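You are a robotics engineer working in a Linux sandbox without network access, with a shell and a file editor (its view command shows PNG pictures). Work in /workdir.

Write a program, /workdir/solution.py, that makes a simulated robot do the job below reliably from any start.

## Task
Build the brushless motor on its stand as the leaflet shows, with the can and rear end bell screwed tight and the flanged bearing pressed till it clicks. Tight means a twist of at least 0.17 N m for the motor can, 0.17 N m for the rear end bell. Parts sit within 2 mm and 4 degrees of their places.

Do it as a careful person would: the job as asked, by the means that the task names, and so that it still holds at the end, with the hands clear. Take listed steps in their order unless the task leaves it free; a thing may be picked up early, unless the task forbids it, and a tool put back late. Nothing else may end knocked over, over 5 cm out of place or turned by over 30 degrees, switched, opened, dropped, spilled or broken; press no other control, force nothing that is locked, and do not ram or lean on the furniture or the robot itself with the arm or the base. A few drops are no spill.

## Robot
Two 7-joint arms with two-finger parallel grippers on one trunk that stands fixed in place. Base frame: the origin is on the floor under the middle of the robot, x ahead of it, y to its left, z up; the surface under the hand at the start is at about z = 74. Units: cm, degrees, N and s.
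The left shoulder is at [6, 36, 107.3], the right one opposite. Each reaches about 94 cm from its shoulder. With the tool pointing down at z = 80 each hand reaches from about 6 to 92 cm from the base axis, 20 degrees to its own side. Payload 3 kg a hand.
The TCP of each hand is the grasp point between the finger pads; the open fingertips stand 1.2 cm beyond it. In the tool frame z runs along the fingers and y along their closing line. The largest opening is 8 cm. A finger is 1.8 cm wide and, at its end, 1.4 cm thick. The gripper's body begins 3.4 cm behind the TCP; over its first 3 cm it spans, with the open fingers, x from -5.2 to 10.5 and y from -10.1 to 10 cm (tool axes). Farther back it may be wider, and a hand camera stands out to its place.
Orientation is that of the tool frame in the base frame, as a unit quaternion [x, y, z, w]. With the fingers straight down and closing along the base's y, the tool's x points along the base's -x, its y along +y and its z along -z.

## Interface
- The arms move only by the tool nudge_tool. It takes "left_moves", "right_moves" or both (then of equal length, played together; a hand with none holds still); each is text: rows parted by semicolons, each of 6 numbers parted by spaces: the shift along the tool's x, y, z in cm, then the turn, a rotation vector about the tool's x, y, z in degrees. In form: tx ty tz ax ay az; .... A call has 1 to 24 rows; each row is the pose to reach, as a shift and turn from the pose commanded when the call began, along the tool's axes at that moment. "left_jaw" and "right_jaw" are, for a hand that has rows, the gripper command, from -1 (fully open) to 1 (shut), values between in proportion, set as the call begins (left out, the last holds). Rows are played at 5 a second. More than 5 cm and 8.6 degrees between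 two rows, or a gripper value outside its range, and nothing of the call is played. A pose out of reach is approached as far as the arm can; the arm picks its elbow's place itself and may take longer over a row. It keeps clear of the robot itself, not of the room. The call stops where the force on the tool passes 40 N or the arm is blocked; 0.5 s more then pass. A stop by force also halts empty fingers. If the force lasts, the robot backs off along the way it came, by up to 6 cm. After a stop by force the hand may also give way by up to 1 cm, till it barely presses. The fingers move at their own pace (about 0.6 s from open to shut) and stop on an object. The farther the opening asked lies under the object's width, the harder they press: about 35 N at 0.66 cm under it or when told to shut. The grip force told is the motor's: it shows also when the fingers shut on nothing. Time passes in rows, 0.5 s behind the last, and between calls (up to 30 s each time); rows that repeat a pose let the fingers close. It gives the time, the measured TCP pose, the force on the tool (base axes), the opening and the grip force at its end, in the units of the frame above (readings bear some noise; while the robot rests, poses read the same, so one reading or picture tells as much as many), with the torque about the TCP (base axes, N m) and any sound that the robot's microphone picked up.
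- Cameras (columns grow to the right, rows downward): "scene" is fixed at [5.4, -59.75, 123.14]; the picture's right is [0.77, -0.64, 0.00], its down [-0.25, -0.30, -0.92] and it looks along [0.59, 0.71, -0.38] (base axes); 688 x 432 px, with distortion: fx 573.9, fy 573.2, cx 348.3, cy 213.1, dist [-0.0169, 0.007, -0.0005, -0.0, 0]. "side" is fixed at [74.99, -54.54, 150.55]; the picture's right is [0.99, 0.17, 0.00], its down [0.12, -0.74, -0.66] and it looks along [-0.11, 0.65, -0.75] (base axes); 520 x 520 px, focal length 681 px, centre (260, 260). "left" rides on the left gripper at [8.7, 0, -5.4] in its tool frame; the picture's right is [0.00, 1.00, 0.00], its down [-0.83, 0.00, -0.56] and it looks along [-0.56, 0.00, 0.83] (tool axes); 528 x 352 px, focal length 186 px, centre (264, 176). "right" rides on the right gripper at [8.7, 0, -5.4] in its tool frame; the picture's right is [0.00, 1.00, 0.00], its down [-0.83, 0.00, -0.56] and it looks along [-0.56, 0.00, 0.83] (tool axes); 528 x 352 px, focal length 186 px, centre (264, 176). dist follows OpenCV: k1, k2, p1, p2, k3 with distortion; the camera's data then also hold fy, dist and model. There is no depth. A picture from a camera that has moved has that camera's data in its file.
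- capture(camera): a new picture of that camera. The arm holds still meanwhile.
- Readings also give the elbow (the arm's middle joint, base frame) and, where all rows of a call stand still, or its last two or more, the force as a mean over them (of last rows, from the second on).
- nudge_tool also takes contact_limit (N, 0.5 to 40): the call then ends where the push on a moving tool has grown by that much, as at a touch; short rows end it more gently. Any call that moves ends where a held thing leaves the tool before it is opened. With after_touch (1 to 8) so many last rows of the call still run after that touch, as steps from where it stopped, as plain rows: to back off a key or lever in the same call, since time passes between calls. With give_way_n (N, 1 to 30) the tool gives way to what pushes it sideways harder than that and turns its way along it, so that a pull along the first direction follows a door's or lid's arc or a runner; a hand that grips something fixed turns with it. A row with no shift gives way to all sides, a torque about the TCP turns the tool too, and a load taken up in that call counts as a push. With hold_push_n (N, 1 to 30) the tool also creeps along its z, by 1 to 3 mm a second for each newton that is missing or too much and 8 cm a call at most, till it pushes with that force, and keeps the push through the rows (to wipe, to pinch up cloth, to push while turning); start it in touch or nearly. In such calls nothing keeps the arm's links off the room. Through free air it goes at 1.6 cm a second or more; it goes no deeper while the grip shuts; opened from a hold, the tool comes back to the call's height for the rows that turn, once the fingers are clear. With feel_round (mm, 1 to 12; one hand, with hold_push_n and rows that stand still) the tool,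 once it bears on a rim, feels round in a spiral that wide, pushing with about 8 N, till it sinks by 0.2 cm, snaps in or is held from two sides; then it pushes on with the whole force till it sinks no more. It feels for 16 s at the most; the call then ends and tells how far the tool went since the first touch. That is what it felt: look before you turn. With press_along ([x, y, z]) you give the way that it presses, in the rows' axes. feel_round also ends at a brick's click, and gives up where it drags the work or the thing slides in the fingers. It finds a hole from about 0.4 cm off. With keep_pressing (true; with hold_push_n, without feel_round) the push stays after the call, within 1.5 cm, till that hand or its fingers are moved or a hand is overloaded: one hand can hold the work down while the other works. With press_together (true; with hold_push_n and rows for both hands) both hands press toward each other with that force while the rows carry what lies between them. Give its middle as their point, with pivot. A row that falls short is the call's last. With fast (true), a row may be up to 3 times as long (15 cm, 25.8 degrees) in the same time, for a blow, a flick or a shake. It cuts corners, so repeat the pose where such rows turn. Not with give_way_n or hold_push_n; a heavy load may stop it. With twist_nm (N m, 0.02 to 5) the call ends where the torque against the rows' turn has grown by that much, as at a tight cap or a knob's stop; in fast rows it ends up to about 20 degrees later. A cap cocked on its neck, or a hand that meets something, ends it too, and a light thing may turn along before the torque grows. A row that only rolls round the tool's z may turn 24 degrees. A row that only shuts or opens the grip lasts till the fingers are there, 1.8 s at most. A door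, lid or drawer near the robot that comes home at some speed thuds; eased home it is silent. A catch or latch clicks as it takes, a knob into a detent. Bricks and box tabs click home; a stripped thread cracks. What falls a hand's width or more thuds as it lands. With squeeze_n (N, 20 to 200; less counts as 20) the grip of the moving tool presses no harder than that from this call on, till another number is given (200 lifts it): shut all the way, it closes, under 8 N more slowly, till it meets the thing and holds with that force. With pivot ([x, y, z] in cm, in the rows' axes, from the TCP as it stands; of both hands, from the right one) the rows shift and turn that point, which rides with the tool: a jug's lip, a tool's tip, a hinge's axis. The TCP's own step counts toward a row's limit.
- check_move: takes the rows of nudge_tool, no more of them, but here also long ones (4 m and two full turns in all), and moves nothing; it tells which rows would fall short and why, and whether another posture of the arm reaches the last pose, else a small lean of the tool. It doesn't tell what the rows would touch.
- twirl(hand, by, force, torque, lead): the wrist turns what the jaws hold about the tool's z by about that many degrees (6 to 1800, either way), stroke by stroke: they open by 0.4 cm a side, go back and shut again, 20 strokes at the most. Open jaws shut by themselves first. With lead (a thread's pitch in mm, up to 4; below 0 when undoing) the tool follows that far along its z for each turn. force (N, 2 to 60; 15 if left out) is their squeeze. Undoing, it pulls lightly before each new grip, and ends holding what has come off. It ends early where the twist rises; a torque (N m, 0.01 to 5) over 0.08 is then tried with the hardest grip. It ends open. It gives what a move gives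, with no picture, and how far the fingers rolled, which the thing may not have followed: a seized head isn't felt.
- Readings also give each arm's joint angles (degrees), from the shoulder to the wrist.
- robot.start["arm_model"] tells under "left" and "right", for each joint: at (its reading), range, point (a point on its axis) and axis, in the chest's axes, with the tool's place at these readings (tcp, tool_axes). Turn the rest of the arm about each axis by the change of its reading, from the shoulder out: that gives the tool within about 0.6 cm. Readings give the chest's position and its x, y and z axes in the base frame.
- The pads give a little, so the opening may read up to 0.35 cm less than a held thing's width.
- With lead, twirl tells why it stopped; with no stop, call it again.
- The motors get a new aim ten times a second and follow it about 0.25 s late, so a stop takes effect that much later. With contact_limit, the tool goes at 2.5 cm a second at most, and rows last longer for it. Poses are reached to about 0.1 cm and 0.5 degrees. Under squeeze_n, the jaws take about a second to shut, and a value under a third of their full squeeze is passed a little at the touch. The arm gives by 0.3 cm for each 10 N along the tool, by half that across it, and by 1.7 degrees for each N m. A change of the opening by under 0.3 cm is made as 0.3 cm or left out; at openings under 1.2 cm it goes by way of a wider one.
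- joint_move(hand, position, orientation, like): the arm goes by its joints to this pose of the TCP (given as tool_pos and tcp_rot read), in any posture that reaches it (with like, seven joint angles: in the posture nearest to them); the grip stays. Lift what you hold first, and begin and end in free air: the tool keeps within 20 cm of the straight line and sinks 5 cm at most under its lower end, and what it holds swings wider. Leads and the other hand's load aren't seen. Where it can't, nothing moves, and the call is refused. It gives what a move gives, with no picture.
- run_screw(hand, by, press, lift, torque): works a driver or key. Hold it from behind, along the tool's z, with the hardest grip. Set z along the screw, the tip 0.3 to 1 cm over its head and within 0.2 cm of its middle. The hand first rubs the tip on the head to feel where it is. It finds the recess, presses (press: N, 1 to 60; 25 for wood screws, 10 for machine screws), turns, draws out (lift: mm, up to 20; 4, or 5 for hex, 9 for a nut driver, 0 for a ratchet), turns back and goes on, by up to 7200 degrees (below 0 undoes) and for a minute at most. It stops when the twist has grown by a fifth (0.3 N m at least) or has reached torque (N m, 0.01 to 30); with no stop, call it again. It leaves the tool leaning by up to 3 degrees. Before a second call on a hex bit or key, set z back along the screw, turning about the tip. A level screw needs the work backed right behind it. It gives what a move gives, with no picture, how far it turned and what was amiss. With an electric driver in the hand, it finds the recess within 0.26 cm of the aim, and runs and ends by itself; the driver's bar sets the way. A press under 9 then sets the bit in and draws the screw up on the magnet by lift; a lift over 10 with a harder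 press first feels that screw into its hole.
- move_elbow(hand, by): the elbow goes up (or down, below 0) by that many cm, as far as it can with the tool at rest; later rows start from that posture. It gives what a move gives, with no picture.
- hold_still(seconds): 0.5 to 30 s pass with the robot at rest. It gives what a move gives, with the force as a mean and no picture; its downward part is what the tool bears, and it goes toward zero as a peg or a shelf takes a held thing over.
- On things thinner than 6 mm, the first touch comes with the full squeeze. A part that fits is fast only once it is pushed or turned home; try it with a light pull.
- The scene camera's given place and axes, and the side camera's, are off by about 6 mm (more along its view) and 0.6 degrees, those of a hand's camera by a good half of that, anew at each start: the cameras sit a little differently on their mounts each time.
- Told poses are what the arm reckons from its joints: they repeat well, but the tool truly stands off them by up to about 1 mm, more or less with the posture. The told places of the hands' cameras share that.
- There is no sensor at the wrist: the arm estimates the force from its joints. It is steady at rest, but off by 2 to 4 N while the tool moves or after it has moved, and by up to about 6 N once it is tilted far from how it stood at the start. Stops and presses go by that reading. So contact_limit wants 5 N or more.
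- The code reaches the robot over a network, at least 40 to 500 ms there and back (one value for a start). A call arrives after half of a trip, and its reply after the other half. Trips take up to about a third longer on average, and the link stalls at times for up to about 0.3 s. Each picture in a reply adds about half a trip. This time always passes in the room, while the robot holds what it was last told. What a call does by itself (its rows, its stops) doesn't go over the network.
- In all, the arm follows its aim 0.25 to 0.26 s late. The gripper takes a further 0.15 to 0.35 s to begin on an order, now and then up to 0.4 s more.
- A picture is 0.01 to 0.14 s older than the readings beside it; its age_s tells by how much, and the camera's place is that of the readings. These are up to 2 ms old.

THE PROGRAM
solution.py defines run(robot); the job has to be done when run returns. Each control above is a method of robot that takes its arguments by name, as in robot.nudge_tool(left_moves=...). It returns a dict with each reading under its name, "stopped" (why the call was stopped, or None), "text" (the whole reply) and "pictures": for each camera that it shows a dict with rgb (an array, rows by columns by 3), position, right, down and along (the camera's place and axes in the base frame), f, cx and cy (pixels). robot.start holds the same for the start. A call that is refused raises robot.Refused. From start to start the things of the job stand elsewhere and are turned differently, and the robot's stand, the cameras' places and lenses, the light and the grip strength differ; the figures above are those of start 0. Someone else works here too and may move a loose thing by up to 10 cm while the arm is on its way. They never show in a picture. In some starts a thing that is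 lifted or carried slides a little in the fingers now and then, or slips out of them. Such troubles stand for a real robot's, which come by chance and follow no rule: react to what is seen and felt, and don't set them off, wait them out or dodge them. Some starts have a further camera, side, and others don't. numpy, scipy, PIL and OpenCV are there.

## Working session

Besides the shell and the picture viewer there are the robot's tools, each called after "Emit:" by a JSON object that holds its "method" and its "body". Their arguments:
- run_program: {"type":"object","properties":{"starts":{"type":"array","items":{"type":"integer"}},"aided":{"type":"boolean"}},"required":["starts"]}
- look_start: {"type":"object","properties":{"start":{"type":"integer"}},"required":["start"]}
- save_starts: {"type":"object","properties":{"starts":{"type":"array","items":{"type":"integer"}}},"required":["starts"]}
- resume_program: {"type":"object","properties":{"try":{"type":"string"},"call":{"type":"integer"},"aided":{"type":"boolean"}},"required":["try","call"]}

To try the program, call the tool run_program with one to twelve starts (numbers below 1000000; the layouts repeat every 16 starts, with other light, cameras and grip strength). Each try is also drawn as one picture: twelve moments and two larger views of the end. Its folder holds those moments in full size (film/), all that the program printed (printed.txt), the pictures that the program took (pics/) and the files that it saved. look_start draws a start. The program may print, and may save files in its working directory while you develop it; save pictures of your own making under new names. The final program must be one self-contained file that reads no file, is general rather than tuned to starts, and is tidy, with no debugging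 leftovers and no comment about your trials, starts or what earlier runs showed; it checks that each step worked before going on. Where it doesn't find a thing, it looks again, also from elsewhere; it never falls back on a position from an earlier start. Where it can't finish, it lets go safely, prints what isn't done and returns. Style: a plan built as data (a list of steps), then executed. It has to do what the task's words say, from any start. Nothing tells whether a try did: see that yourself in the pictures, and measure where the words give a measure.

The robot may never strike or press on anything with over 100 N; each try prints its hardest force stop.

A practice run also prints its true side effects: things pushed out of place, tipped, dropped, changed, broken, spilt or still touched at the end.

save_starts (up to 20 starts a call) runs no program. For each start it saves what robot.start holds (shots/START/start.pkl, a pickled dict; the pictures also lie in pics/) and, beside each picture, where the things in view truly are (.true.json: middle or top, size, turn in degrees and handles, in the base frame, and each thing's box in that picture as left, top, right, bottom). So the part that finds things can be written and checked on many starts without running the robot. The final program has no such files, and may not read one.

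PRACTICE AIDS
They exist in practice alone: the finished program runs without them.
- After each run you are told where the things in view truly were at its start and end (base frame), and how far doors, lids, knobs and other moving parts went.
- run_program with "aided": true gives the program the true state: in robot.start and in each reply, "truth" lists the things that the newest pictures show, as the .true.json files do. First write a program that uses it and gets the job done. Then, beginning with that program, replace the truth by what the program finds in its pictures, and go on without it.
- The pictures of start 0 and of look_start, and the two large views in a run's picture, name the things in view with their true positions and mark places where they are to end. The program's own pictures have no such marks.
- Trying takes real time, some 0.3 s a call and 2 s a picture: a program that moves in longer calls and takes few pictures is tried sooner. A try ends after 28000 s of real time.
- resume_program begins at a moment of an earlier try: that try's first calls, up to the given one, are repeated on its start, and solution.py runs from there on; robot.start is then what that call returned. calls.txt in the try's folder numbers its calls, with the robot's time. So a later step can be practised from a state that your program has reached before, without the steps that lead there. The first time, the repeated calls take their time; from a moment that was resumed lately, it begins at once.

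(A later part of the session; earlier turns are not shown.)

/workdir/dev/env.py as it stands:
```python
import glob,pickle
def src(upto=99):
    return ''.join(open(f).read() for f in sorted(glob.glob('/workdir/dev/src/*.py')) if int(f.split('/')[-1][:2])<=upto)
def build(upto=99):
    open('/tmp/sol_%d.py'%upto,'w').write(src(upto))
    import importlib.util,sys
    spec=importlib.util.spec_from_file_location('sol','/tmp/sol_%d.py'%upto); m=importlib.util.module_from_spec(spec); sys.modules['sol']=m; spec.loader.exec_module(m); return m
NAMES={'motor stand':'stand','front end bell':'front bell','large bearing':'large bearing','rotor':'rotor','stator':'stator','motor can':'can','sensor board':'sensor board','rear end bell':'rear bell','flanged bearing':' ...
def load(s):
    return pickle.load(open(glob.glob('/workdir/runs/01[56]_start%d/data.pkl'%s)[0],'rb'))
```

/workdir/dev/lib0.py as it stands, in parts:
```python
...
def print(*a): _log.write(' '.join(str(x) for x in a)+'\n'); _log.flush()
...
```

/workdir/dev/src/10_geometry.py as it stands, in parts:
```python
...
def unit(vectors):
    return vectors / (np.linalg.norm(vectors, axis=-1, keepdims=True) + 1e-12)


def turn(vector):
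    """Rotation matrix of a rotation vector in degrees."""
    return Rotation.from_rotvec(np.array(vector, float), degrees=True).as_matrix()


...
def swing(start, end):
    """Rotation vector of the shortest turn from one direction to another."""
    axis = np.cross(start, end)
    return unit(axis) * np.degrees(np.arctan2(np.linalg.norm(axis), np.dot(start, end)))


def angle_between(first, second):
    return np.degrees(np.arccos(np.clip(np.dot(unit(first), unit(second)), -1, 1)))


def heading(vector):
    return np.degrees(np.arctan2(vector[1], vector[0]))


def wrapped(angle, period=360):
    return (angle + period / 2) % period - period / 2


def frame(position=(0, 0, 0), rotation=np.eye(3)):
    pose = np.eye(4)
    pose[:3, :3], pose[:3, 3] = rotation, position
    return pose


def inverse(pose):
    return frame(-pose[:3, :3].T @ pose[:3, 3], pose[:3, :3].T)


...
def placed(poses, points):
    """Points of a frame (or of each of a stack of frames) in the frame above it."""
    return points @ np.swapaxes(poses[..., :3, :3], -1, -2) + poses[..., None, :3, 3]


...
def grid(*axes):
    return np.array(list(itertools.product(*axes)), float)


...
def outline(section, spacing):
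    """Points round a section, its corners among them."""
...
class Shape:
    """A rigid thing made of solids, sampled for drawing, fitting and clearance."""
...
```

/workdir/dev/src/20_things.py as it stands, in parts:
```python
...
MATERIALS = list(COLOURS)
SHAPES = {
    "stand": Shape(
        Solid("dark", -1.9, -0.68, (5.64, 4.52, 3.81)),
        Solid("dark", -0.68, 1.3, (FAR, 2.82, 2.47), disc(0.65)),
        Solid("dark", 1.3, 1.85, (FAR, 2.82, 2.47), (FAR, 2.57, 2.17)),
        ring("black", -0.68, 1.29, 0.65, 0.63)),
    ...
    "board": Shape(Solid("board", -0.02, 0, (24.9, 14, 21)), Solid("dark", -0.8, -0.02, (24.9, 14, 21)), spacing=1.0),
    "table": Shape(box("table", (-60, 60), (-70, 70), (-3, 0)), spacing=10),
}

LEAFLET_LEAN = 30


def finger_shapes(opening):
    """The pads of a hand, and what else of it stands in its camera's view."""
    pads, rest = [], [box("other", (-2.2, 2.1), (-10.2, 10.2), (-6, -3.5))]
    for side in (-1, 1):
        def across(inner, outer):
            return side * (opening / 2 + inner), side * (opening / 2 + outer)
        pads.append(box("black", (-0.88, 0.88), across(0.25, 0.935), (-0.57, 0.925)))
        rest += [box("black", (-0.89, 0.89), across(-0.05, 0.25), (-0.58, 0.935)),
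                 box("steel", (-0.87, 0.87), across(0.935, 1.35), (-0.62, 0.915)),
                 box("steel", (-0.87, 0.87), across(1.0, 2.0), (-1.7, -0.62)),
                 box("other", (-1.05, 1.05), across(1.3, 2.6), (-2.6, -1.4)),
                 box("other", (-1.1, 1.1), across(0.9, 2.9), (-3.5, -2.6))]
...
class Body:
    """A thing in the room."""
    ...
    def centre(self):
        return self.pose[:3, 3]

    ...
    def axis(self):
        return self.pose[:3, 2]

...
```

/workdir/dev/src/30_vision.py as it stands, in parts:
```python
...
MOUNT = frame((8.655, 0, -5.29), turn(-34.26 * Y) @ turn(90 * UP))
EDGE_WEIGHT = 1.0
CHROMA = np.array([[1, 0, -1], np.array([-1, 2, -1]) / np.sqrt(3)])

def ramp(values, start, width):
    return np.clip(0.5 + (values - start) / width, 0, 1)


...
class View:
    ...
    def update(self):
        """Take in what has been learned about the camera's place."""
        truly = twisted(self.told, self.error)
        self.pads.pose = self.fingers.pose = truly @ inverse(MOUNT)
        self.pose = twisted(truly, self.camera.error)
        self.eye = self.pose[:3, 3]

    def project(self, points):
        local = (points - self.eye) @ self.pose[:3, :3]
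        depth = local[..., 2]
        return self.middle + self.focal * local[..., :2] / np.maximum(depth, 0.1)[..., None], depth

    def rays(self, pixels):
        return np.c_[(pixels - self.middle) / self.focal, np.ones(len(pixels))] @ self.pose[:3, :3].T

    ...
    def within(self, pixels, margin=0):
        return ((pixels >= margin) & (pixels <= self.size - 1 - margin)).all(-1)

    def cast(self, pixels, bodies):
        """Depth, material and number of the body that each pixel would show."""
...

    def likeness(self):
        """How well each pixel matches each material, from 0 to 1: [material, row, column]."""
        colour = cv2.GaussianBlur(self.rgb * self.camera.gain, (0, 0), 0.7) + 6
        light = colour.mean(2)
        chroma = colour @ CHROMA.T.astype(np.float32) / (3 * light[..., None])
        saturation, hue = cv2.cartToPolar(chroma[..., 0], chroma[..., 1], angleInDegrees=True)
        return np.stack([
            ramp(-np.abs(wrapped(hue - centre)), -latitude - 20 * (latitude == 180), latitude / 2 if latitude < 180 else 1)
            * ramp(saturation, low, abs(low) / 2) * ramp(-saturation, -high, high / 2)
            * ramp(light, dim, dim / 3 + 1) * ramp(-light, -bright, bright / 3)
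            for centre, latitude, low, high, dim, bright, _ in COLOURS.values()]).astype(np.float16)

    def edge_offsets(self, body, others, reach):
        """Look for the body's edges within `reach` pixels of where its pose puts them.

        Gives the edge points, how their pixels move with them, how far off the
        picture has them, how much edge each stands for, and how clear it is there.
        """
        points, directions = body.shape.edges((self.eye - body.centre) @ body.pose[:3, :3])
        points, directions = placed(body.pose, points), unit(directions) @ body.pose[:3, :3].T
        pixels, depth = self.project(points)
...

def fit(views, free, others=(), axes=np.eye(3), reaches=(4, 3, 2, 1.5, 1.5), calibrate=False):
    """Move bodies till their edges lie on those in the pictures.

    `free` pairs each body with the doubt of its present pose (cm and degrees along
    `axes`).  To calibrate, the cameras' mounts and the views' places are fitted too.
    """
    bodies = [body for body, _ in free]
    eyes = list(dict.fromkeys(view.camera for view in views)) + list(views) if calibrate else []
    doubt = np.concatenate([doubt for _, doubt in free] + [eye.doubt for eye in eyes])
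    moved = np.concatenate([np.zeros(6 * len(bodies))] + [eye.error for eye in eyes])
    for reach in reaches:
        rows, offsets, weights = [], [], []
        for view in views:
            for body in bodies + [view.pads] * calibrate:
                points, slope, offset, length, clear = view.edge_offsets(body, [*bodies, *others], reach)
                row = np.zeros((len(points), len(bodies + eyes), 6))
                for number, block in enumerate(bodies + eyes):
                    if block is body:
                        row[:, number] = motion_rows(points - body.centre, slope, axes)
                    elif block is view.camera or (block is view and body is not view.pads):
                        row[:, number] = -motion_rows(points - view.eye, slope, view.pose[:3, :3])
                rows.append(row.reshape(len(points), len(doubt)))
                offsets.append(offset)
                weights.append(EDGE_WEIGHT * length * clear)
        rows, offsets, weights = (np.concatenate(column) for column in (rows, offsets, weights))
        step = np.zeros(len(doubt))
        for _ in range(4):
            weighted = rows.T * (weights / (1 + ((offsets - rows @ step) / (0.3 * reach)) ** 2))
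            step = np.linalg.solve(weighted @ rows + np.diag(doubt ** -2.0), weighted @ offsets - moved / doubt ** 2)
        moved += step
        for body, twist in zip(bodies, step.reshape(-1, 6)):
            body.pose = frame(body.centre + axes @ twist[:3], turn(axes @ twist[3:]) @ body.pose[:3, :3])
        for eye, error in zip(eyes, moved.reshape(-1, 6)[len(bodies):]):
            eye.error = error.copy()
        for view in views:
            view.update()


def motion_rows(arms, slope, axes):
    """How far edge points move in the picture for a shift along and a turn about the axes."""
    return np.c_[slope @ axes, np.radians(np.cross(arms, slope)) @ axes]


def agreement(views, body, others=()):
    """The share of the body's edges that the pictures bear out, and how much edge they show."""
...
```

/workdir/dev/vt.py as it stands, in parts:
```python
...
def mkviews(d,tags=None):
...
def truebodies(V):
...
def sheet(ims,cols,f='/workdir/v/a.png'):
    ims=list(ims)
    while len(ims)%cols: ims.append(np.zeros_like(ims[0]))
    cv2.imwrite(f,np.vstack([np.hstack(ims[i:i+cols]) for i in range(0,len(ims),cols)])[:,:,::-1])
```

```bash
cd /workdir/dev; cat > src/35_search.py <<'E'


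# ---------------------------------------------------------------- finding things

class Evidence:
    """What some views say for and against each material, where nothing known is in the way."""
    coarse = 4

    def __init__(self, views, screens=()):
        self.views = views
        self.votes = [2 * view.likeness() - 1 for view in views]
        self.clear_to = [self._depth(view, [view.pads, view.fingers, *screens]) for view in views]
        self.random = np.random.default_rng(0)

    def _depth(self, view, bodies):
        columns, rows = (np.arange(0, size, self.coarse) + self.coarse / 2 for size in view.size)
        depth = view.cast(grid(rows, columns)[:, ::-1], bodies)[0].reshape(len(rows), -1)
        return cv2.erode(depth, np.ones((3, 3)))

    def explain(self, *bodies):
        """Take the pixels of known bodies out of the count."""
        for view, clear_to in zip(self.views, self.clear_to):
            clear_to[self._depth(view, bodies) < FAR] = 0

    def sample(self, number, points, paint):
        """One view's votes at these points, and where it sees them at all."""
        view = self.views[number]
        pixels, depth = view.project(points)
        column, row = np.moveaxis(np.clip(pixels.round(), 0, view.size - 1).astype(int), -1, 0)
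        seen = view.within(pixels) & (depth > 2) & (depth < self.clear_to[number][row // self.coarse, column // self.coarse])
        return self.votes[number][paint, row, column] * seen, seen

    def score(self, pattern, poses):
        """For each pose, the surface that looks as the pattern has it, less that which does not."""
        skin, normals, paint = pattern
        points, normals = placed(poses, skin), normals @ np.swapaxes(poses[:, :3, :3], 1, 2)
        total = np.zeros(len(poses))
        for number, view in enumerate(self.views):
            facing = np.maximum((unit(view.eye - points) * normals).sum(-1), 0)
            total += (self.sample(number, points, paint)[0] * facing).mean(1)
        return total

    def climb(self, pattern, pose, spread, count=48, rounds=7):
        """The best score and pose near a guess, by sampling ever closer round the best."""
        mean, spread = np.zeros(6), np.array(spread, float)
        for _ in range(rounds):
            twists = mean + spread * self.random.normal(size=(count, 6))
            twists[0] = mean
            poses = np.tile(pose, (count, 1, 1))
            poses[:, :3, 3] += twists[:, :3]
            poses[:, :3, :3] = turn(twists[:, 3:]) @ pose[:3, :3]
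            scores = self.score(pattern, poses)
            best = np.argsort(-scores)[:count // 6]
            mean, spread = twists[best].mean(0), 0.5 * (spread + twists[best].std(0))
        return scores[best[0]], poses[best[0]]

    def spots(self, materials, height, size, count):
        """Where on a level the views agree best on all of these materials."""
        xs, ys = (np.arange(low, high, 0.4) for low, high in WORK_AREA)
        cells = grid(xs, ys, [height])
        maps = []
        for material in materials:
            votes, seen = np.sum([self.sample(number, cells, MATERIALS.index(material))
                                  for number in range(len(self.views))], 0, float)
            share = ((votes + seen) / (2 * seen + 1)).reshape(len(xs), -1)
            maps.append(cv2.GaussianBlur(share, (0, 0), size / 0.4))
        share = np.prod(maps, 0)
        peaks = np.flatnonzero((share == cv2.dilate(share, np.ones((7, 7)))) & (share > 0.05 ** len(maps)))
        return cells[peaks[np.argsort(-share.flat[peaks])[:count]]]


def pattern_of(shape, count=240):
    some = np.random.default_rng(0).permutation(len(shape.skin))[:count]
    return shape.skin[some], shape.normals[some], shape.paint[some]


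def find_board(views):
    evidence, shape = Evidence(views), SHAPES["board"]
    top = shape.paint == MATERIALS.index("board")
    pattern = shape.skin[top][::3], shape.normals[top][::3], shape.paint[top][::3]
    guesses = [frame(spot, turn(yaw * UP)) for spot in evidence.spots(["board"], BOARD_LEVEL, 9, 2) for yaw in (0, 90)]
    found = [evidence.climb(pattern, guess, (3, 3, 0, 0, 0, 15), rounds=12) for guess in guesses]
    score, pose = max(found, key=lambda pair: pair[0], default=(0, None))
    return Body("board", shape, pose) if score > 0.2 else None


def find_leaflet(views, board):
    """The leaflet is paper that leans back from a strip of bare table."""
    evidence, shape = Evidence(views), SHAPES["leaflet"]
    evidence.explain(board)
    lean = frame(rotation=turn(LEAFLET_LEAN * Y))
    face = placed(lean, grid([0], np.arange(-20.5, 21), [0.5, 1.5, 3]))
    apron = np.r_[grid([-0.5, -1.5], np.arange(-22.5, 23), [0]), grid([0.5, 1.5, 3], [-23, -22, 22, 23], [0])]
    pattern = (np.r_[face, apron], np.tile(UP, (len(face) + len(apron), 1)),
               np.repeat([MATERIALS.index("paper"), MATERIALS.index("table")], [len(face), len(apron)]))
    guesses = [frame((board.centre[0] + ahead, board.centre[1], TABLE_LEVEL)) for ahead in (17, 22, 27)]
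    score, pose = max((evidence.climb(pattern, guess, (3, 8, 0, 0, 0, 5), 120, 12) for guess in guesses),
                      key=lambda pair: pair[0])
    return Body("leaflet", shape, pose @ lean) if score > 0.2 else None


def resting_poses(name):
    """Ways in which a thing can rest: its rotations, and the height of its middle."""
    shape = SHAPES[name]
    yaws = np.arange(0, 180, 15) if name in KEYED else [0]
    ways = [([turn(yaw * UP) for yaw in yaws], -shape.bottom)]
    if name != "stand":
        if shape.top > 0.8 * shape.radius:
            ways.append(([turn(yaw * UP) @ turn(90 * Y) for yaw in range(0, 360, 20)], shape.radius - 0.3))
        if name not in ("rotor", "stator"):
            ways.append(([turn(yaw * UP) @ turn(180 * Y) for yaw in yaws], shape.top))
    return ways


def refine(views, body, others, doubt=0.3, reaches=(4, 3, 2, 1.5)):
    """Fit a resting body to the pictures; one that is nearly upright is taken to be so."""
    fit(views, [([body], [doubt] * 3 + [8] * 3)], others, reaches=reaches)
    upright = UP * np.sign(body.axis[2])
    if angle_between(body.axis, upright) < 4 + 9 / body.shape.extent:
        body.pose = frame(body.centre, turn(swing(body.axis, upright)) @ body.pose[:3, :3])
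        fit(views, [([body], [0.2] * 3 + [0.01, 0.01, 4])], others, reaches=(2, 1.5, 1.5))


def find(evidence, name, others):
    """Search the views for a thing; None unless its colours and its edges are both there."""
    shape, pattern = SHAPES[name], pattern_of(SHAPES[name])
    guesses = []
    for rotations, height in resting_poses(name):
        for spot in evidence.spots(MARKS[name], BOARD_LEVEL + height, 0.6 * shape.radius, 6):
            poses = np.array([frame(spot, rotation) for rotation in rotations])
            scores = evidence.score(pattern, poses)
            guesses.append(poses[scores.argmax()])
    tilt = 1 if name == "stand" else 8
    climbed = sorted((evidence.climb(pattern, guess, (0.6, 0.6, 0.35, tilt, tilt, 10)) for guess in guesses),
                     key=lambda pair: -pair[0])
    best, best_merit = None, 0
    for score, pose in climbed[:4]:
        if score <= max(0, 0.5 * climbed[0][0]):
            break
        lying = abs(pose[2, 2]) < 0.5
        for flip in (0, 180)[:1 + lying]:
            body = Body(name, shape, pose @ frame(rotation=turn(flip * X)))
            refine(evidence.views, body, others)
            share, length = agreement(evidence.views, body, others)
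            merit = share * evidence.score(pattern, body.pose[None])[0] * (1 if lying or body.axis[2] > 0 else 0.85)
            grounded = TABLE_LEVEL - 0.6 < body.skin()[:, 2].min() < BOARD_LEVEL + 1.6
            if grounded and share > LEAST_AGREEMENT and length > 15 and merit > best_merit:
                best, best_merit = body, merit
    return best
E
python - <<'E'
p='/workdir/dev/src/20_things.py'
s=open(p).read()
s=s.replace('''    "table": Shape(box("table", (-60, 60), (-70, 70), (-3, 0)), spacing=10),
}

LEAFLET_LEAN = 30
''','''    "table": Shape(box("table", (-60, 60), (-70, 70), (-3, 0)), spacing=10),
    "leaflet": Shape(box("paper", (0, 0.5), (-21, 21), (0, 30.6)), spacing=3),
}

# The materials that give each thing away, in the order in which they are sought.
MARKS = {
    "can": ["blue"], "front bell": ["red"], "rear bell": ["gold"], "stator": ["copper", "dark"],
    "stand": ["dark"], "rotor": ["dark"], "sensor board": ["green"],
    "large bearing": ["orange", "steel"], "flanged bearing": ["teal", "steel"],
}
KEYED = ("stand", "front bell")

TABLE_LEVEL, BOARD_LEVEL = 74.0, 74.8
WORK_AREA = ((25, 100), (-45, 55))
LEAFLET_LEAN = 30
BOARD_COLOUR, FINGER_COLOUR = (115, 128, 142), (105, 108, 107)
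''')
open(p,'w').write(s)
p='/workdir/dev/src/30_vision.py'
s=open(p).read()
s=s.replace("EDGE_WEIGHT = 1.0\n","LEAST_AGREEMENT = 0.3\n").replace("EDGE_WEIGHT * length * clear","length * clear")
old=s[s.index("def fit(views"):s.index("def motion_rows")]
new='''def fit(views, free, others=(), axes=np.eye(3), reaches=(4, 3, 2, 1.5, 1.5), calibrate=False):
    """Move bodies till their edges lie on those in the pictures.

    `free` pairs each rigid group of bodies with the doubt of its present pose (cm and degrees
    along `axes`).  To calibrate, the cameras' mounts and the views' places are fitted too.
    """
    groups = [group for group, _ in free]
    bodies = [body for group in groups for body in group]
    scene = bodies + [body for body in others if body not in bodies]
    eyes = list(dict.fromkeys(view.camera for view in views)) + list(views) if calibrate else []
    doubt = np.concatenate([doubt for _, doubt in free] + [eye.doubt for eye in eyes])
    moved = np.concatenate([np.zeros(6 * len(groups))] + [eye.error for eye in eyes])
    for reach in reaches:
        rows, offsets, weights = [], [], []
        for view in views:
            for body in bodies + [view.pads] * calibrate:
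                points, slope, offset, length, clear = view.edge_offsets(body, scene, reach)
                row = np.zeros((len(points), len(groups + eyes), 6))
                for number, group in enumerate(groups):
                    if body in group:
                        row[:, number] = motion_rows(points - group[0].centre, slope, axes)
                for number, eye in enumerate(eyes, len(groups)):
                    if eye is view.camera or (eye is view and body is not view.pads):
                        row[:, number] = -motion_rows(points - view.eye, slope, view.pose[:3, :3])
                rows.append(row.reshape(len(points), len(doubt)))
                offsets.append(offset)
                weights.append(length * clear)
        rows, offsets, weights = (np.concatenate(column) for column in (rows, offsets, weights))
        step = np.zeros(len(doubt))
        for _ in range(4):
            weighted = rows.T * (weights / (1 + ((offsets - rows @ step) / (0.3 * reach)) ** 2))
            step = np.linalg.solve(weighted @ rows + np.diag(doubt ** -2.0), weighted @ offsets - moved / doubt ** 2)
        moved += step
        for group, twist in zip(groups, step.reshape(-1, 6)):
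            first = group[0]
            carry(group, frame(first.centre + axes @ twist[:3], turn(axes @ twist[3:]) @ first.pose[:3, :3]))
        for eye, error in zip(eyes, moved.reshape(-1, 6)[len(groups):]):
            eye.error = error.copy()
        for view in views:
            view.update()


'''
s=s.replace(old,new)
s=s.replace('''    def likeness(self):''','''    def colour_at(self, points):
        """The usual colour of those of the points that are in the picture."""
        pixels = self.project(points)[0]
        column, row = pixels[self.within(pixels)].round().astype(int).T
        return np.median(self.rgb[row, column], 0)

    def likeness(self):''')
open(p,'w').write(s)
p='/workdir/dev/src/20_things.py'
s=open(p).read()
s+='''

def carry(group, pose):
    """Bring the first body of a group to a pose, and the others along with it."""
    move = pose @ inverse(group[0].pose)
    for body in group:
        body.pose = move @ body.pose
'''
open(p,'w').write(s)
E
python - <<'E'
import sys; sys.path.insert(0,'/workdir/dev')
from vt import *
d=load(0); cams,V=mkviews(d); v=V[0]
for px in ([108,322],[420,322],[104,318],[112,326]):
    r=v.rays(np.array([px],float))@v.tool[:3,:3]; e=placed(inverse(v.tool),v.eye[None])[0]
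    print(e+r[0]*(1.05-e[0])/r[0,0])
E
```

```text
[ 1.05       -5.23360625 -2.88343935]
[ 1.05        5.26726288 -2.88343935]
[ 1.05       -5.44794083 -2.77079329]
[ 1.05       -5.02545303 -2.99283671]
```

```bash
cd /workdir/dev; cat > t9.py <<'E'
from vt import *
import sys,time
np.set_printoptions(precision=2,suppress=True,linewidth=200)
tags=sys.argv[1].split(',')
for s in map(int,sys.argv[2:]):
    d=load(s); cams,V=mkviews(d,tags); TT={}
    for v in d['views']: TT.update({NAMES.get(t['name'],t['name']):t for t in v['truth']})
    TT.update({NAMES.get(t['name'],t['name']):t for t in d['start']['truth']})
    t0=time.time()
    over=[v for v in V if v.tag=='over']
    for v in over:
        v.camera.gain=np.float32(FINGER_COLOUR/v.colour_at(placed(v.tool,grid([1.05],[-5.4,-5.25,-5.1,5.1,5.25,5.4],[-3,-2.9,-2.8]))))
    board=find_board(over); table=Body('table',SHAPES['table'],frame((60,0,74)))
    for v in V:
        if v.tag=='A': v.camera.gain=np.float32(BOARD_COLOUR/v.colour_at(placed(board.pose,grid(range(-12,6),range(-19,20),[0]))))
    fit(V,[([board],[1,1,.05,.05,.05,3])],[table],reaches=(10,8,6,4,3,2),calibrate=True)
    leaf=find_leaflet(V,board); t=TT['motor leaflet']
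    yw=heading(leaf.pose[:3,1])-90
    print(s,'board',board.centre[:2]-TT['board']['centre'][:2],'leaflet',(leaf.centre+9.65*turn(yw*UP)[:,0])[:2]-t['centre'][:2],round(yw-t['yaw']-90,1),'t %.1f'%(time.time()-t0))
    ev=Evidence(V,[leaf]); B={}
    for n in MARKS:
        b=find(ev,n,[table,board,leaf,*B.values()])
        if b: B[n]=b; ev.explain(b)
        else: print('   MISSING',n)
    t1=time.time()
    fit(V,[([board],[1,1,.05,.05,.05,3])]+[([b],[.3]*3+([.01,.01,4] if abs(b.axis[2])>.9999 else [5]*3)) for b in B.values()],[table,leaf],reaches=(3,2,1.5),calibrate=True)
    out=''
    for n,b in B.items():
        t=TT[n]; e=b.centre-t['centre']; tilt=angle_between(b.axis,UP); sh,ln=agreement(V,b,[table,board,leaf,*B.values()])
        ye=wrapped(heading(b.pose[:3,0])-t['yaw'],180) if n in KEYED else 0
        if n=='stator': tilt=min(tilt,180-tilt)
        bad=abs(e).max()>.25 or abs(tilt-t['tilt'])>4 or abs(ye)>3
        if bad or sh<.5: print('   ',n,e,'tilt %.0f/%.0f yaw %.1f agree %.2f %d'%(tilt,t['tilt'],ye,sh,ln),'BAD' if bad else '')
        out+=' %.2f'%abs(e).max()
    print('   ',out,'t %.1f %.1f'%(t1-t0,time.time()-t1),flush=True)
    pickle.dump(({n:b.pose for n,b in {**B,'board':board,'leaflet':leaf}.items()},{h:(c.error,c.gain) for h,c in cams.items()}),open('/tmp/found%d.pkl'%s,'wb'))
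E
export OMP_NUM_THREADS=1 OPENBLAS_NUM_THREADS=1; (python t9.py over,A,D 0 1 2 3 4 5 6 7 > /tmp/o1 2>&1 & sleep 1; python t9.py over,A,D 8 9 10 11 12 13 14 15 > /tmp/o2 2>&1; wait); cat /tmp/o1 /tmp/o2
```

```text
0 board [ 0.02 -0.08] leaflet [ 1.08 13.06] -0.2 t 1.7
   MISSING large bearing
   MISSING flanged bearing
    can [-0.07 -0.41  0.21] tilt 94/90 yaw 0.0 agree 0.76 334 BAD
    front bell [ 0.02 -0.08 -0.04] tilt 0/0 yaw 76.0 agree 0.70 727 BAD
     0.41 0.08 0.17 0.09 0.09 0.06 0.08 t 10.9 1.2
1 board [-0.07  0.01] leaflet [-0.07 -0.1 ] -0.1 t 1.8
   MISSING large bearing
   MISSING flanged bearing
    front bell [-0.02  0.05  0.02] tilt 0/0 yaw -5.5 agree 0.67 1026 BAD
    rotor [ 27.34 -30.03  -0.85] tilt 28/0 yaw 0.0 agree 0.43 165 BAD
     0.10 0.05 0.04 0.07 0.09 30.03 0.02 t 10.9 1.1
Traceback (most recent call last):
  File "/workdir/dev/t9.py", line 15, in <module>
    if v.tag=='A': v.camera.gain=np.float32(BOARD_COLOUR/v.colour_at(placed(board.pose,grid(range(-12,6),range(-19,20),[0]))))
                                                                            ^^^^^^^^^^
AttributeError: 'NoneType' object has no attribute 'pose'
8 board [-0.03  0.04] leaflet [-0.08  0.16] -0.9 t 1.8
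   MISSING sensor board
   MISSING large bearing
   MISSING flanged bearing
     0.10 0.03 0.07 0.07 0.08 0.02 t 10.3 1.1
9 board [0.03 0.02] leaflet [0.08 0.03] -0.7 t 1.8
   MISSING can
   MISSING large bearing
   MISSING flanged bearing
     0.09 0.04 0.02 0.03 0.05 0.03 t 11.4 1.0
Traceback (most recent call last):
  File "/workdir/dev/t9.py", line 15, in <module>
    if v.tag=='A': v.camera.gain=np.float32(BOARD_COLOUR/v.colour_at(placed(board.pose,grid(range(-12,6),range(-19,20),[0]))))
                                                                            ^^^^^^^^^^
AttributeError: 'NoneType' object has no attribute 'pose'
```

```bash
cd /workdir/dev; cat > t10.py <<'E'
from vt import *
import sys,time
np.set_printoptions(precision=2,suppress=True,linewidth=200)
s=int(sys.argv[1]); name=sys.argv[2]
d=load(s); cams,V=mkviews(d,['over','A','D']); P,C=pickle.load(open('/tmp/found%d.pkl'%s,'rb'))
for h,c in cams.items(): c.error,c.gain=C[h]
for v in V: v.update()
B={n:Body(n,SHAPES[n],p) for n,p in P.items()}; T=truebodies(V)
ev=Evidence(V,[B['leaflet']])
ev.explain(*[b for n,b in B.items() if n in list(MARKS)[:list(MARKS).index(name)]])
shape=SHAPES[name]; pat=pattern_of(shape)
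print('true',T[name].centre,ev.score(pat,T[name].pose[None]))
for rots,h in resting_poses(name):
    for spot in ev.spots(MARKS[name],BOARD_LEVEL+h,.6*shape.radius,6):
        poses=np.array([frame(spot,r) for r in rots]); sc=ev.score(pat,poses)
        c,p=ev.climb(pat,poses[sc.argmax()],(.6,.6,.35,8,8,10))
        print(spot,'%.2f -> %.2f'%(sc.max(),c),p[:3,3],p[:3,2])
sheet([np.hstack([v.rgb,np.dstack([(127*(ev.votes[i][MATERIALS.index(m)].astype(float)+1)) for m in (MARKS[name]*3)[:3]]).astype(np.uint8)//np.where(cv2.resize(ev.clear_to[i],(528,352),interpolation=0)>900,1,3)[...,None].astype(np.uint8)]) for i,v in enumerate(V)],2)
E
python t10.py 1 "large bearing"; python t10.py 1 rotor; python t10.py 9 can
```

```text
true [54.9 10.7 75.7] [-0.01]
[88.6  40.6  75.15] -0.19 -> 0.59 [90.49 39.37 76.05] [0.18 0.31 0.93]
[96.6  48.2  75.15] -0.09 -> 0.46 [97.83 47.07 74.81] [0.09 0.21 0.97]
[63.4  53.4  75.15] -0.05 -> 0.30 [61.04 54.49 75.4 ] [0.35 0.25 0.9 ]
[67.   54.6  75.15] -0.19 -> -0.01 [65.58 55.85 76.03] [0.21 0.55 0.81]
[62.6  39.8  75.15] -0.24 -> 0.25 [59.99 39.95 74.7 ] [0.12 0.49 0.86]
[55.4  11.4  75.15] -0.58 -> -0.09 [55.03 10.77 75.44] [0.09 0.05 0.99]
[88.6  40.6  75.15] -0.13 -> 0.58 [90.94 40.01 75.08] [-0.41 -0.26 -0.87]
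[96.6  48.2  75.15] -0.09 -> 0.45 [98.25 47.3  75.39] [-0.49 -0.07 -0.87]
[63.4  53.4  75.15] -0.05 -> 0.29 [61.47 56.48 74.96] [-0.31 -0.27 -0.91]
[67.   54.6  75.15] -0.20 -> 0.00 [66.04 56.39 75.63] [-0.4  -0.47 -0.79]
[62.6  39.8  75.15] -0.29 -> 0.19 [60.65 39.74 74.33] [-0.19 -0.51 -0.84]
[55.4  11.4  75.15] -0.52 -> 0.10 [54.92 10.73 75.65] [-0.09 -0.11 -0.99]
true [45.5  3.1 79.8] [0.14]
[ 68.2 -20.2  79.8] -0.11 -> 0.27 [ 69.04 -20.17  79.81] [-0.12 -0.37  0.92]
[25.  13.4 79.8] 0.06 -> 0.20 [24.9  15.26 79.95] [-0.5   0.24  0.83]
[ 71.8 -20.6  79.8] 0.09 -> 0.28 [ 72.75 -20.77  79.53] [ 0.22 -0.14  0.97]
[ 25.  -25.   79.8] 0.02 -> 0.15 [ 24.27 -26.59  79.24] [-0.38 -0.42  0.83]
[45.4  3.  79.8] 0.17 -> 0.19 [45.41  3.03 79.85] [0.02 0.01 1.  ]
[ 71.4 -26.6  79.8] -0.03 -> 0.29 [ 72.82 -26.72  79.59] [0.33 0.23 0.92]
[45.8   3.   75.62] -0.67 -> -0.46 [45.68  2.82 76.44] [ 0.85 -0.11  0.51]
[ 29.4  -42.6   75.62] -0.02 -> 0.17 [ 28.86 -41.68  75.18] [ 0.32 -0.91  0.26]
[27.8   4.2  75.62] 0.04 -> 0.11 [28.18  4.23 74.61] [-0.09 -0.95 -0.29]
[27.8  -4.6  75.62] 0.03 -> 0.09 [27.74 -3.97 75.87] [ 0.11 -0.85 -0.52]
[ 27.4  -13.4   75.62] 0.08 -> 0.11 [ 27.03 -13.35  75.88] [0.19 0.98 0.05]
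[ 55.8  -23.4   75.62] -0.95 -> -0.36 [ 55.35 -22.53  75.67] [-0.36  0.53  0.77]
true [73.7  1.2 77.1] [0.21]
[73.4   1.   77.95] 0.23 -> 0.30 [73.15  1.11 77.66] [0.37 0.06 0.93]
[73.8  1.  77. ] 0.23 -> 0.41 [74.37  2.02 76.52] [ 0.26 -0.85 -0.46]
[73.4   1.   77.95] 0.33 -> 0.39 [72.9   1.36 77.69] [-0.01  0.08 -1.  ]
```

View /workdir/v/a.png

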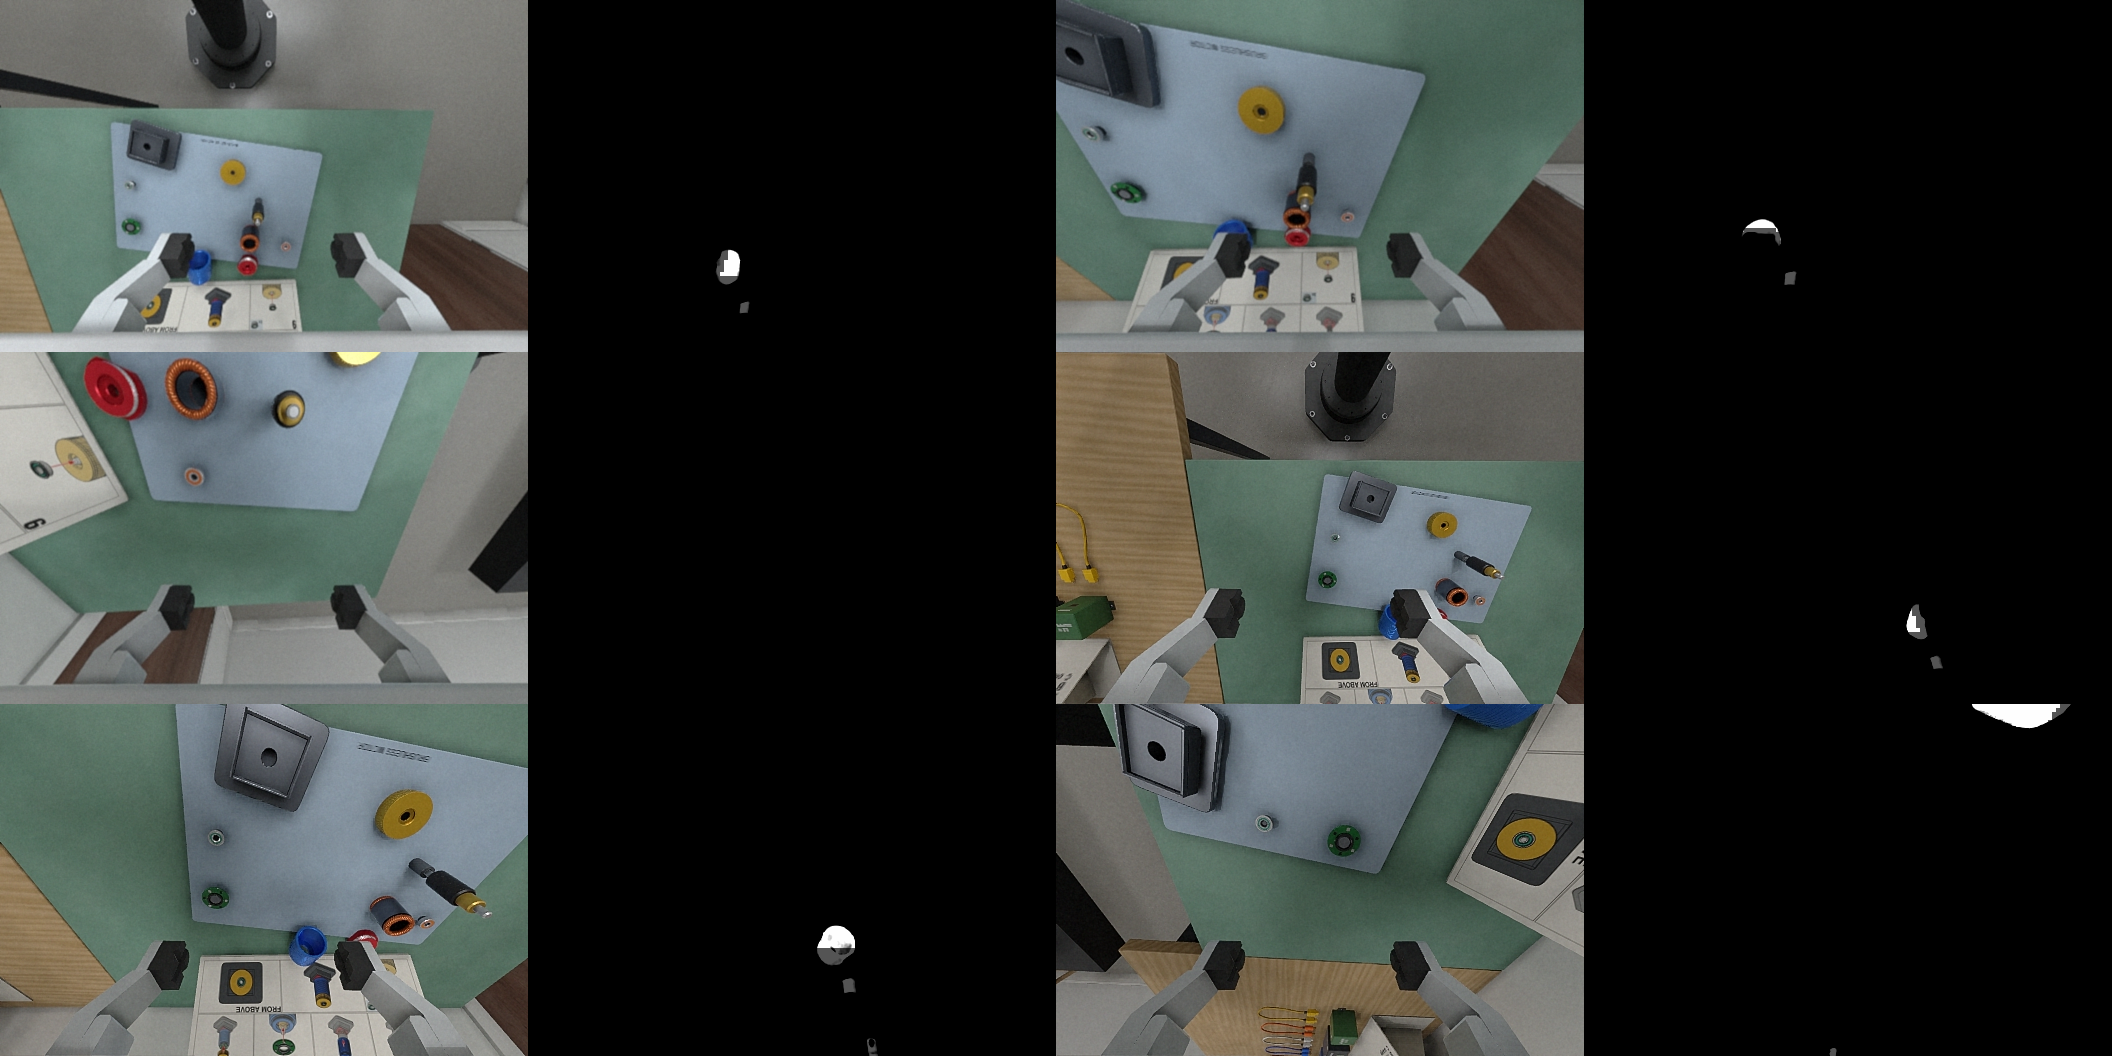

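```bash
cd /workdir/dev; cat > src/35_search.py <<'E'


# ---------------------------------------------------------------- finding things

class Evidence:
    """What some views say for each material, where nothing known is in the way."""
    coarse = 4

    def __init__(self, views, screens=()):
        self.views = views
        self.likeness = [view.likeness() for view in views]
        self.clear_to = [self._depth(view, [view.pads, view.fingers, *screens]) for view in views]
        self.random = np.random.default_rng(0)
        self.xs, self.ys = (np.arange(low, high, 0.4) for low, high in WORK_AREA)
        self.worktop = self.share("other", TABLE_LEVEL, 3) > 0.35

    def _depth(self, view, bodies):
        columns, rows = (np.arange(0, size, self.coarse) + self.coarse / 2 for size in view.size)
        depth = view.cast(grid(rows, columns)[:, ::-1], bodies)[0].reshape(len(rows), -1)
        return cv2.erode(depth, np.ones((2, 2)))

    def explain(self, *bodies):
        """Take the pixels of known bodies out of the count."""
        for view, clear_to in zip(self.views, self.clear_to):
            clear_to[self._depth(view, bodies) < FAR] = 0

    def sample(self, number, points, *paints):
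        """Where one view sees these points, and how well they match each of the paints there."""
        view = self.views[number]
        pixels, depth = view.project(points)
        column, row = np.moveaxis(np.clip(pixels.round(), 0, view.size - 1).astype(int), -1, 0)
        clear_to = self.clear_to[number][row // self.coarse, column // self.coarse]
        seen = np.float32(view.within(pixels) & (depth > 2) & (depth < clear_to))
        return seen, *(self.likeness[number][paint, row, column] * seen for paint in paints)

    def share(self, material, height, size):
        """A map of how much of a material the views see round each place on a level."""
        cells = grid(self.xs, self.ys, [height])
        seen, match = np.sum([self.sample(number, cells, MATERIALS.index(material))
                              for number in range(len(self.views))], 0).reshape(2, len(self.xs), -1)
        return cv2.GaussianBlur(match, (0, 0), size / 0.4) / (cv2.GaussianBlur(seen, (0, 0), size / 0.4) + 0.3)

    def spots(self, materials, height, size, count):
        """The places on a level over the table where all of these materials show best."""
        share = np.prod([self.share(material, height, size) for material in materials], 0) * self.worktop
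        peaks = np.argwhere((share == cv2.dilate(share, np.ones((7, 7)))) & (share > 0.08 ** len(materials)))
        peaks = peaks[np.argsort(-share[tuple(peaks.T)])[:count]]
        return np.c_[self.xs[peaks[:, 0]], self.ys[peaks[:, 1]], np.full(len(peaks), height)]

    def score(self, pattern, poses, halo=0):
        """For each pose, how much of the pattern looks right, less what looks like the bare
        work top, and less what looks the same a halo's width beyond its outline."""
        skin, normals, paint = pattern
        points, normals = placed(poses, skin), normals @ np.swapaxes(poses[:, :3, :3], 1, 2)
        total = np.zeros(len(poses))
        for number, view in enumerate(self.views):
            sight = unit(view.eye - points)
            facing = (sight * normals).sum(-1)
            _, match, bare = self.sample(number, points, paint, MATERIALS.index("other"))
            total += ((match - bare * (1 - match)) * np.maximum(facing, 0)).mean(1)
            if halo:
                beyond = points + halo * unit(normals - facing[..., None] * sight)
                total -= 0.5 * (self.sample(number, beyond, paint)[1] * (np.abs(facing) < 0.35)).mean(1)
        return total

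    def climb(self, pattern, pose, spread, halo=0, count=48, rounds=7):
        """The best score and pose near a guess, by sampling ever closer round the best."""
        mean, spread = np.zeros(6), np.array(spread, float)
        for _ in range(rounds):
            twists = mean + spread * self.random.normal(size=(count, 6))
            twists[0] = mean
            poses = np.tile(pose, (count, 1, 1))
            poses[:, :3, 3] += twists[:, :3]
            poses[:, :3, :3] = turn(twists[:, 3:]) @ pose[:3, :3]
            scores = self.score(pattern, poses, halo)
            best = np.argsort(-scores)[:count // 6]
            mean, spread = twists[best].mean(0), 0.5 * (spread + twists[best].std(0))
        return scores[best[0]], poses[best[0]]


def pattern_of(shape, count=200):
    some = np.random.default_rng(0).permutation(len(shape.skin))[:count]
    return shape.skin[some], shape.normals[some], shape.paint[some]


def flat_pattern(**patches):
    points = np.concatenate(list(patches.values()))
    paint = np.repeat([MATERIALS.index(name) for name in patches], [len(patch) for patch in patches.values()])
    return points, np.tile(UP, (len(points), 1)), paint


def best_of(found, least):
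    score, pose = max(found, key=lambda pair: pair[0], default=(0, None))
    return pose if score > least else None


def find_board(views):
    evidence, shape = Evidence(views), SHAPES["board"]
    pattern = flat_pattern(board=shape.skin[shape.paint == MATERIALS.index("board")][::3])
    pose = best_of((evidence.climb(pattern, frame(spot, turn(yaw * UP)), (3, 3, 0, 0, 0, 15), rounds=12)
                    for spot in evidence.spots(["board"], BOARD_LEVEL, 9, 2) for yaw in (0, 90)), 0.15)
    return None if pose is None else Body("board", shape, pose)


def find_leaflet(views, board):
    """The leaflet is paper that leans back from a strip of bare table beyond the board."""
    evidence = Evidence(views)
    evidence.explain(board)
    lean = frame(rotation=turn(LEAFLET_LEAN * Y))
    pattern = flat_pattern(
        paper=placed(lean, grid([0], np.arange(-20.5, 21), [0.5, 1.5, 3])),
        table=np.r_[grid([-0.5, -1.5], np.arange(-22.5, 23), [0]), grid([0.5, 1.5, 3], [-23, -22, 22, 23], [0])])
    guesses = board.centre * (1, 1, 0) + grid([18, 24], [-12, 0, 12], [TABLE_LEVEL])
    pose = best_of((evidence.climb(pattern, frame(guess), (3, 6, 0, 0, 0, 4), 0, 90, 10) for guess in guesses), 0.2)
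    return None if pose is None else Body("leaflet", SHAPES["leaflet"], pose @ lean)


def resting_poses(name):
    """Ways in which a thing can rest: its rotations, and the height of its middle."""
    shape = SHAPES[name]
    yaws = np.arange(0, 180, 15) if name in KEYED else [0]
    ways = [([turn(yaw * UP) for yaw in yaws], 0.2 - shape.bottom)]
    if name != "stand" and shape.top > 0.8 * shape.radius:
        ways.append(([turn(yaw * UP) @ turn(90 * Y) for yaw in range(0, 360, 20)], shape.radius - 0.3))
    return ways


def guises(body):
    """The body's pose, and those that its colours alone hardly tell from it."""
    ends = [np.eye(3)] + [turn(180 * X)] * (body.name not in ("stand", "stator", "large bearing"))
    spins = [turn(yaw * UP) for yaw in ((0, 45, 90, 135) if body.name == "front bell" else (0, 90) if body.name in KEYED else (0,))]
    return [body.pose @ frame(rotation=end @ spin) for end in ends for spin in spins]


def refine(views, body, others, doubt=0.3, reaches=(4, 3, 2, 1.5)):
    """Fit a resting body to the pictures; one that is nearly upright is taken to be so."""
    fit(views, [([body], [doubt] * 3 + [8] * 3)], others, reaches=reaches)
    upright = UP * np.sign(body.axis[2])
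    if angle_between(body.axis, upright) < 3 + 9 / body.shape.extent:
        body.pose = frame(body.centre, turn(swing(body.axis, upright)) @ body.pose[:3, :3])
        fit(views, [([body], [0.2] * 3 + [0.01, 0.01, 4])], others, reaches=(2, 1.5))


def find(evidence, name, others):
    """Search the views for a thing; None unless its colours and its edges are both there."""
    shape, pattern = SHAPES[name], pattern_of(SHAPES[name])
    halo, tilt = 0.3 + 0.15 * shape.radius, 1 if name == "stand" else 8
    guesses = []
    for rotations, height in resting_poses(name):
        for spot in evidence.spots(MARKS[name], BOARD_LEVEL + height, 0.6 * shape.radius, 5):
            poses = np.array([frame(spot, rotation) for rotation in rotations])
            guesses.append(poses[evidence.score(pattern, poses, halo).argmax()])
    climbed = [evidence.climb(pattern, guess, (0.6, 0.6, 0.35, tilt, tilt, 10), halo) for guess in guesses]
    climbed = [(score, pose) for score, pose in climbed if could_rest(Body(name, shape, pose), others, 1.0)]
    climbed.sort(key=lambda pair: -pair[0])
    found = []
    for score, pose in climbed[:3]:
        if score < 0.6 * climbed[0][0]:
            break
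        views = [view for view in evidence.views if view.within(view.project(pose[:3, 3])[0], -30)]
        for guise in guises(Body(name, shape, pose)):
            body = Body(name, shape, guise)
            refine(views, body, others)
            share, length = agreement(views, body, others)
            if share > LEAST_AGREEMENT and length > 15 and could_rest(body, others, 0.5):
                likely = 0.85 if body.axis[2] < -0.7 else 1
                found.append((likely * share * evidence.score(pattern, body.pose[None], halo)[0], body))
    return best_of(found, 0.01)


def could_rest(body, others, slack):
    """Whether a body is neither in the air nor sunk into something."""
    skin = body.skin()[::5]
    return skin[:, 2].min() < BOARD_LEVEL + 1.2 + slack and all(other.gap(skin).min() > -slack for other in others)
E
python - <<'E'
p='/workdir/dev/src/30_vision.py'
s=open(p).read()
old=s[s.index('    def likeness(self):'):s.index('    def edge_offsets')]
new='''    def likeness(self):
        """How well each pixel matches each material, from 0 to 1: [material, row, column].
        The place of "other" is taken by the bare work top."""
        colour = cv2.GaussianBlur(self.rgb * self.camera.gain, (0, 0), 0.7) + 6
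        light = colour.mean(2)
        chroma = colour @ CHROMA.T.astype(np.float32) / (3 * light[..., None])
        saturation, hue = cv2.cartToPolar(chroma[..., 0], chroma[..., 1], angleInDegrees=True)
        maps = {material: (ramp(-np.abs(wrapped(hue - centre)), -latitude, latitude / 2) if latitude < 180 else 1)
                * ramp(saturation, low, abs(low) / 2) * ramp(-saturation, -high, high / 2)
                * ramp(light, dim, dim / 3 + 1) * ramp(-light, -bright, bright / 3)
                for material, (centre, latitude, low, high, dim, bright, _) in COLOURS.items()}
        maps["other"] = np.maximum(maps["table"], maps["board"])
        return np.array(list(maps.values()), np.float16)

'''
s=s.replace(old,new)
open(p,'w').write(s)
E
export OMP_NUM_THREADS=1 OPENBLAS_NUM_THREADS=1; (python t9.py over,A,B,D 0 1 2 3 4 5 6 7 > /tmp/o1 2>&1 & sleep 1; python t9.py over,A,B,D 8 9 10 11 12 13 14 15 > /tmp/o2 2>&1; wait); cat /tmp/o1 /tmp/o2
```

```text
0 board [ 0.02 -0.08] leaflet [-0.03  0.06] 0.3 t 2.0
   MISSING flanged bearing
    can [ 0.11 -0.57  0.06] tilt 93/90 yaw 0.0 agree 0.60 556 BAD
     0.57 0.08 0.16 0.08 0.10 0.06 0.08 0.08 t 14.1 1.8
1 board [-0.08  0.02] leaflet [-0.13  0.12] 0.2 t 2.0
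   MISSING flanged bearing
     0.11 0.05 0.05 0.06 0.09 0.05 0.06 0.08 t 15.1 2.0
2 board [-0.01 -0.03] leaflet [-0.14  0.07] 0.5 t 2.3
   MISSING flanged bearing
     0.17 0.14 0.06 0.09 0.05 0.05 0.06 0.07 t 15.5 1.9
3 board [0.03 0.03] leaflet [-0.05  0.31] -0.4 t 2.0
   MISSING large bearing
    front bell [-0.    0.03 -0.69] tilt 180/0 yaw 1.5 agree 0.83 573 BAD
    flanged bearing [ 0.01 -0.01 -0.09] tilt 0/0 yaw 0.0 agree 0.49 648 
     0.14 0.69 0.08 0.14 0.04 0.07 0.04 0.09 t 15.0 2.1
4 board [0.02 0.07] leaflet [ 0.09 -0.06] -0.8 t 2.1
   MISSING can
   MISSING flanged bearing
     0.10 0.11 0.07 0.02 0.06 0.05 0.07 t 16.0 1.7
5 board [-0.01 -0.1 ] leaflet [-0.23 -0.47] 0.1 t 2.1
   MISSING flanged bearing
     0.07 0.05 0.04 0.06 0.09 0.06 0.13 0.13 t 17.2 2.0
6 board [-0.06 -0.02] leaflet [-0.19  0.08] -0.5 t 2.3
   MISSING stator
   MISSING large bearing
    flanged bearing [-0.09 -0.04 -0.12] tilt 0/0 yaw 0.0 agree 0.45 715 
     0.09 0.08 0.08 0.06 0.04 0.06 0.12 t 15.1 1.8
7 board [0.02 0.12] leaflet [-0.09  0.31] -0.1 t 2.2
   MISSING flanged bearing
    front bell [ 0.04  0.09 -0.09] tilt 0/0 yaw 4.5 agree 0.81 1167 BAD
     0.14 0.09 0.11 0.15 0.10 0.11 0.11 0.14 t 16.3 2.0
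8 board [-0.04  0.03] leaflet [-0.13  0.16] -0.8 t 2.0
   MISSING flanged bearing
     0.10 0.03 0.07 0.07 0.05 0.03 0.08 0.02 t 14.5 1.8
9 board [0.04 0.02] leaflet [0.01 0.2 ] -0.1 t 2.0
   MISSING flanged bearing
     0.07 0.09 0.04 0.03 0.06 0.06 0.08 0.06 t 15.9 2.1
10 board [-0.01  0.08] leaflet [-0.    0.12] -0.2 t 2.4
   MISSING flanged bearing
     0.10 0.05 0.02 0.09 0.04 0.05 0.07 0.05 t 17.0 1.9
11 board [0.12 0.05] leaflet [0.39 0.48] 0.9 t 2.2
     0.09 0.09 0.13 0.05 0.12 0.13 0.13 0.06 0.10 t 16.2 2.3
12 board [ 0.03 -0.02] leaflet [ 0.06 -0.01] -0.4 t 2.1
   MISSING flanged bearing
     0.07 0.04 0.03 0.07 0.12 0.06 0.08 0.05 t 15.5 2.2
13 board [-0.12  0.09] leaflet [-0.14  0.33] 0.0 t 2.4
   MISSING flanged bearing
     0.12 0.09 0.04 0.07 0.12 0.08 0.10 0.09 t 15.7 2.1
14 board [-0.03 -0.03] leaflet [-0.14  0.06] -0.3 t 2.3
    front bell [-0.02 -0.04 -0.6 ] tilt 180/0 yaw -0.6 agree 0.85 462 BAD
    flanged bearing [-0.04 -0.08 -0.09] tilt 0/0 yaw 0.0 agree 0.50 720 
     0.12 0.60 0.10 0.07 0.06 0.07 0.08 0.08 0.09 t 15.9 2.3
15 board [ 0.01 -0.08] leaflet [0.02 0.02] -0.5 t 2.1
   MISSING flanged bearing
     0.11 0.15 0.04 0.07 0.05 0.06 0.10 0.08 t 15.6 2.0
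```

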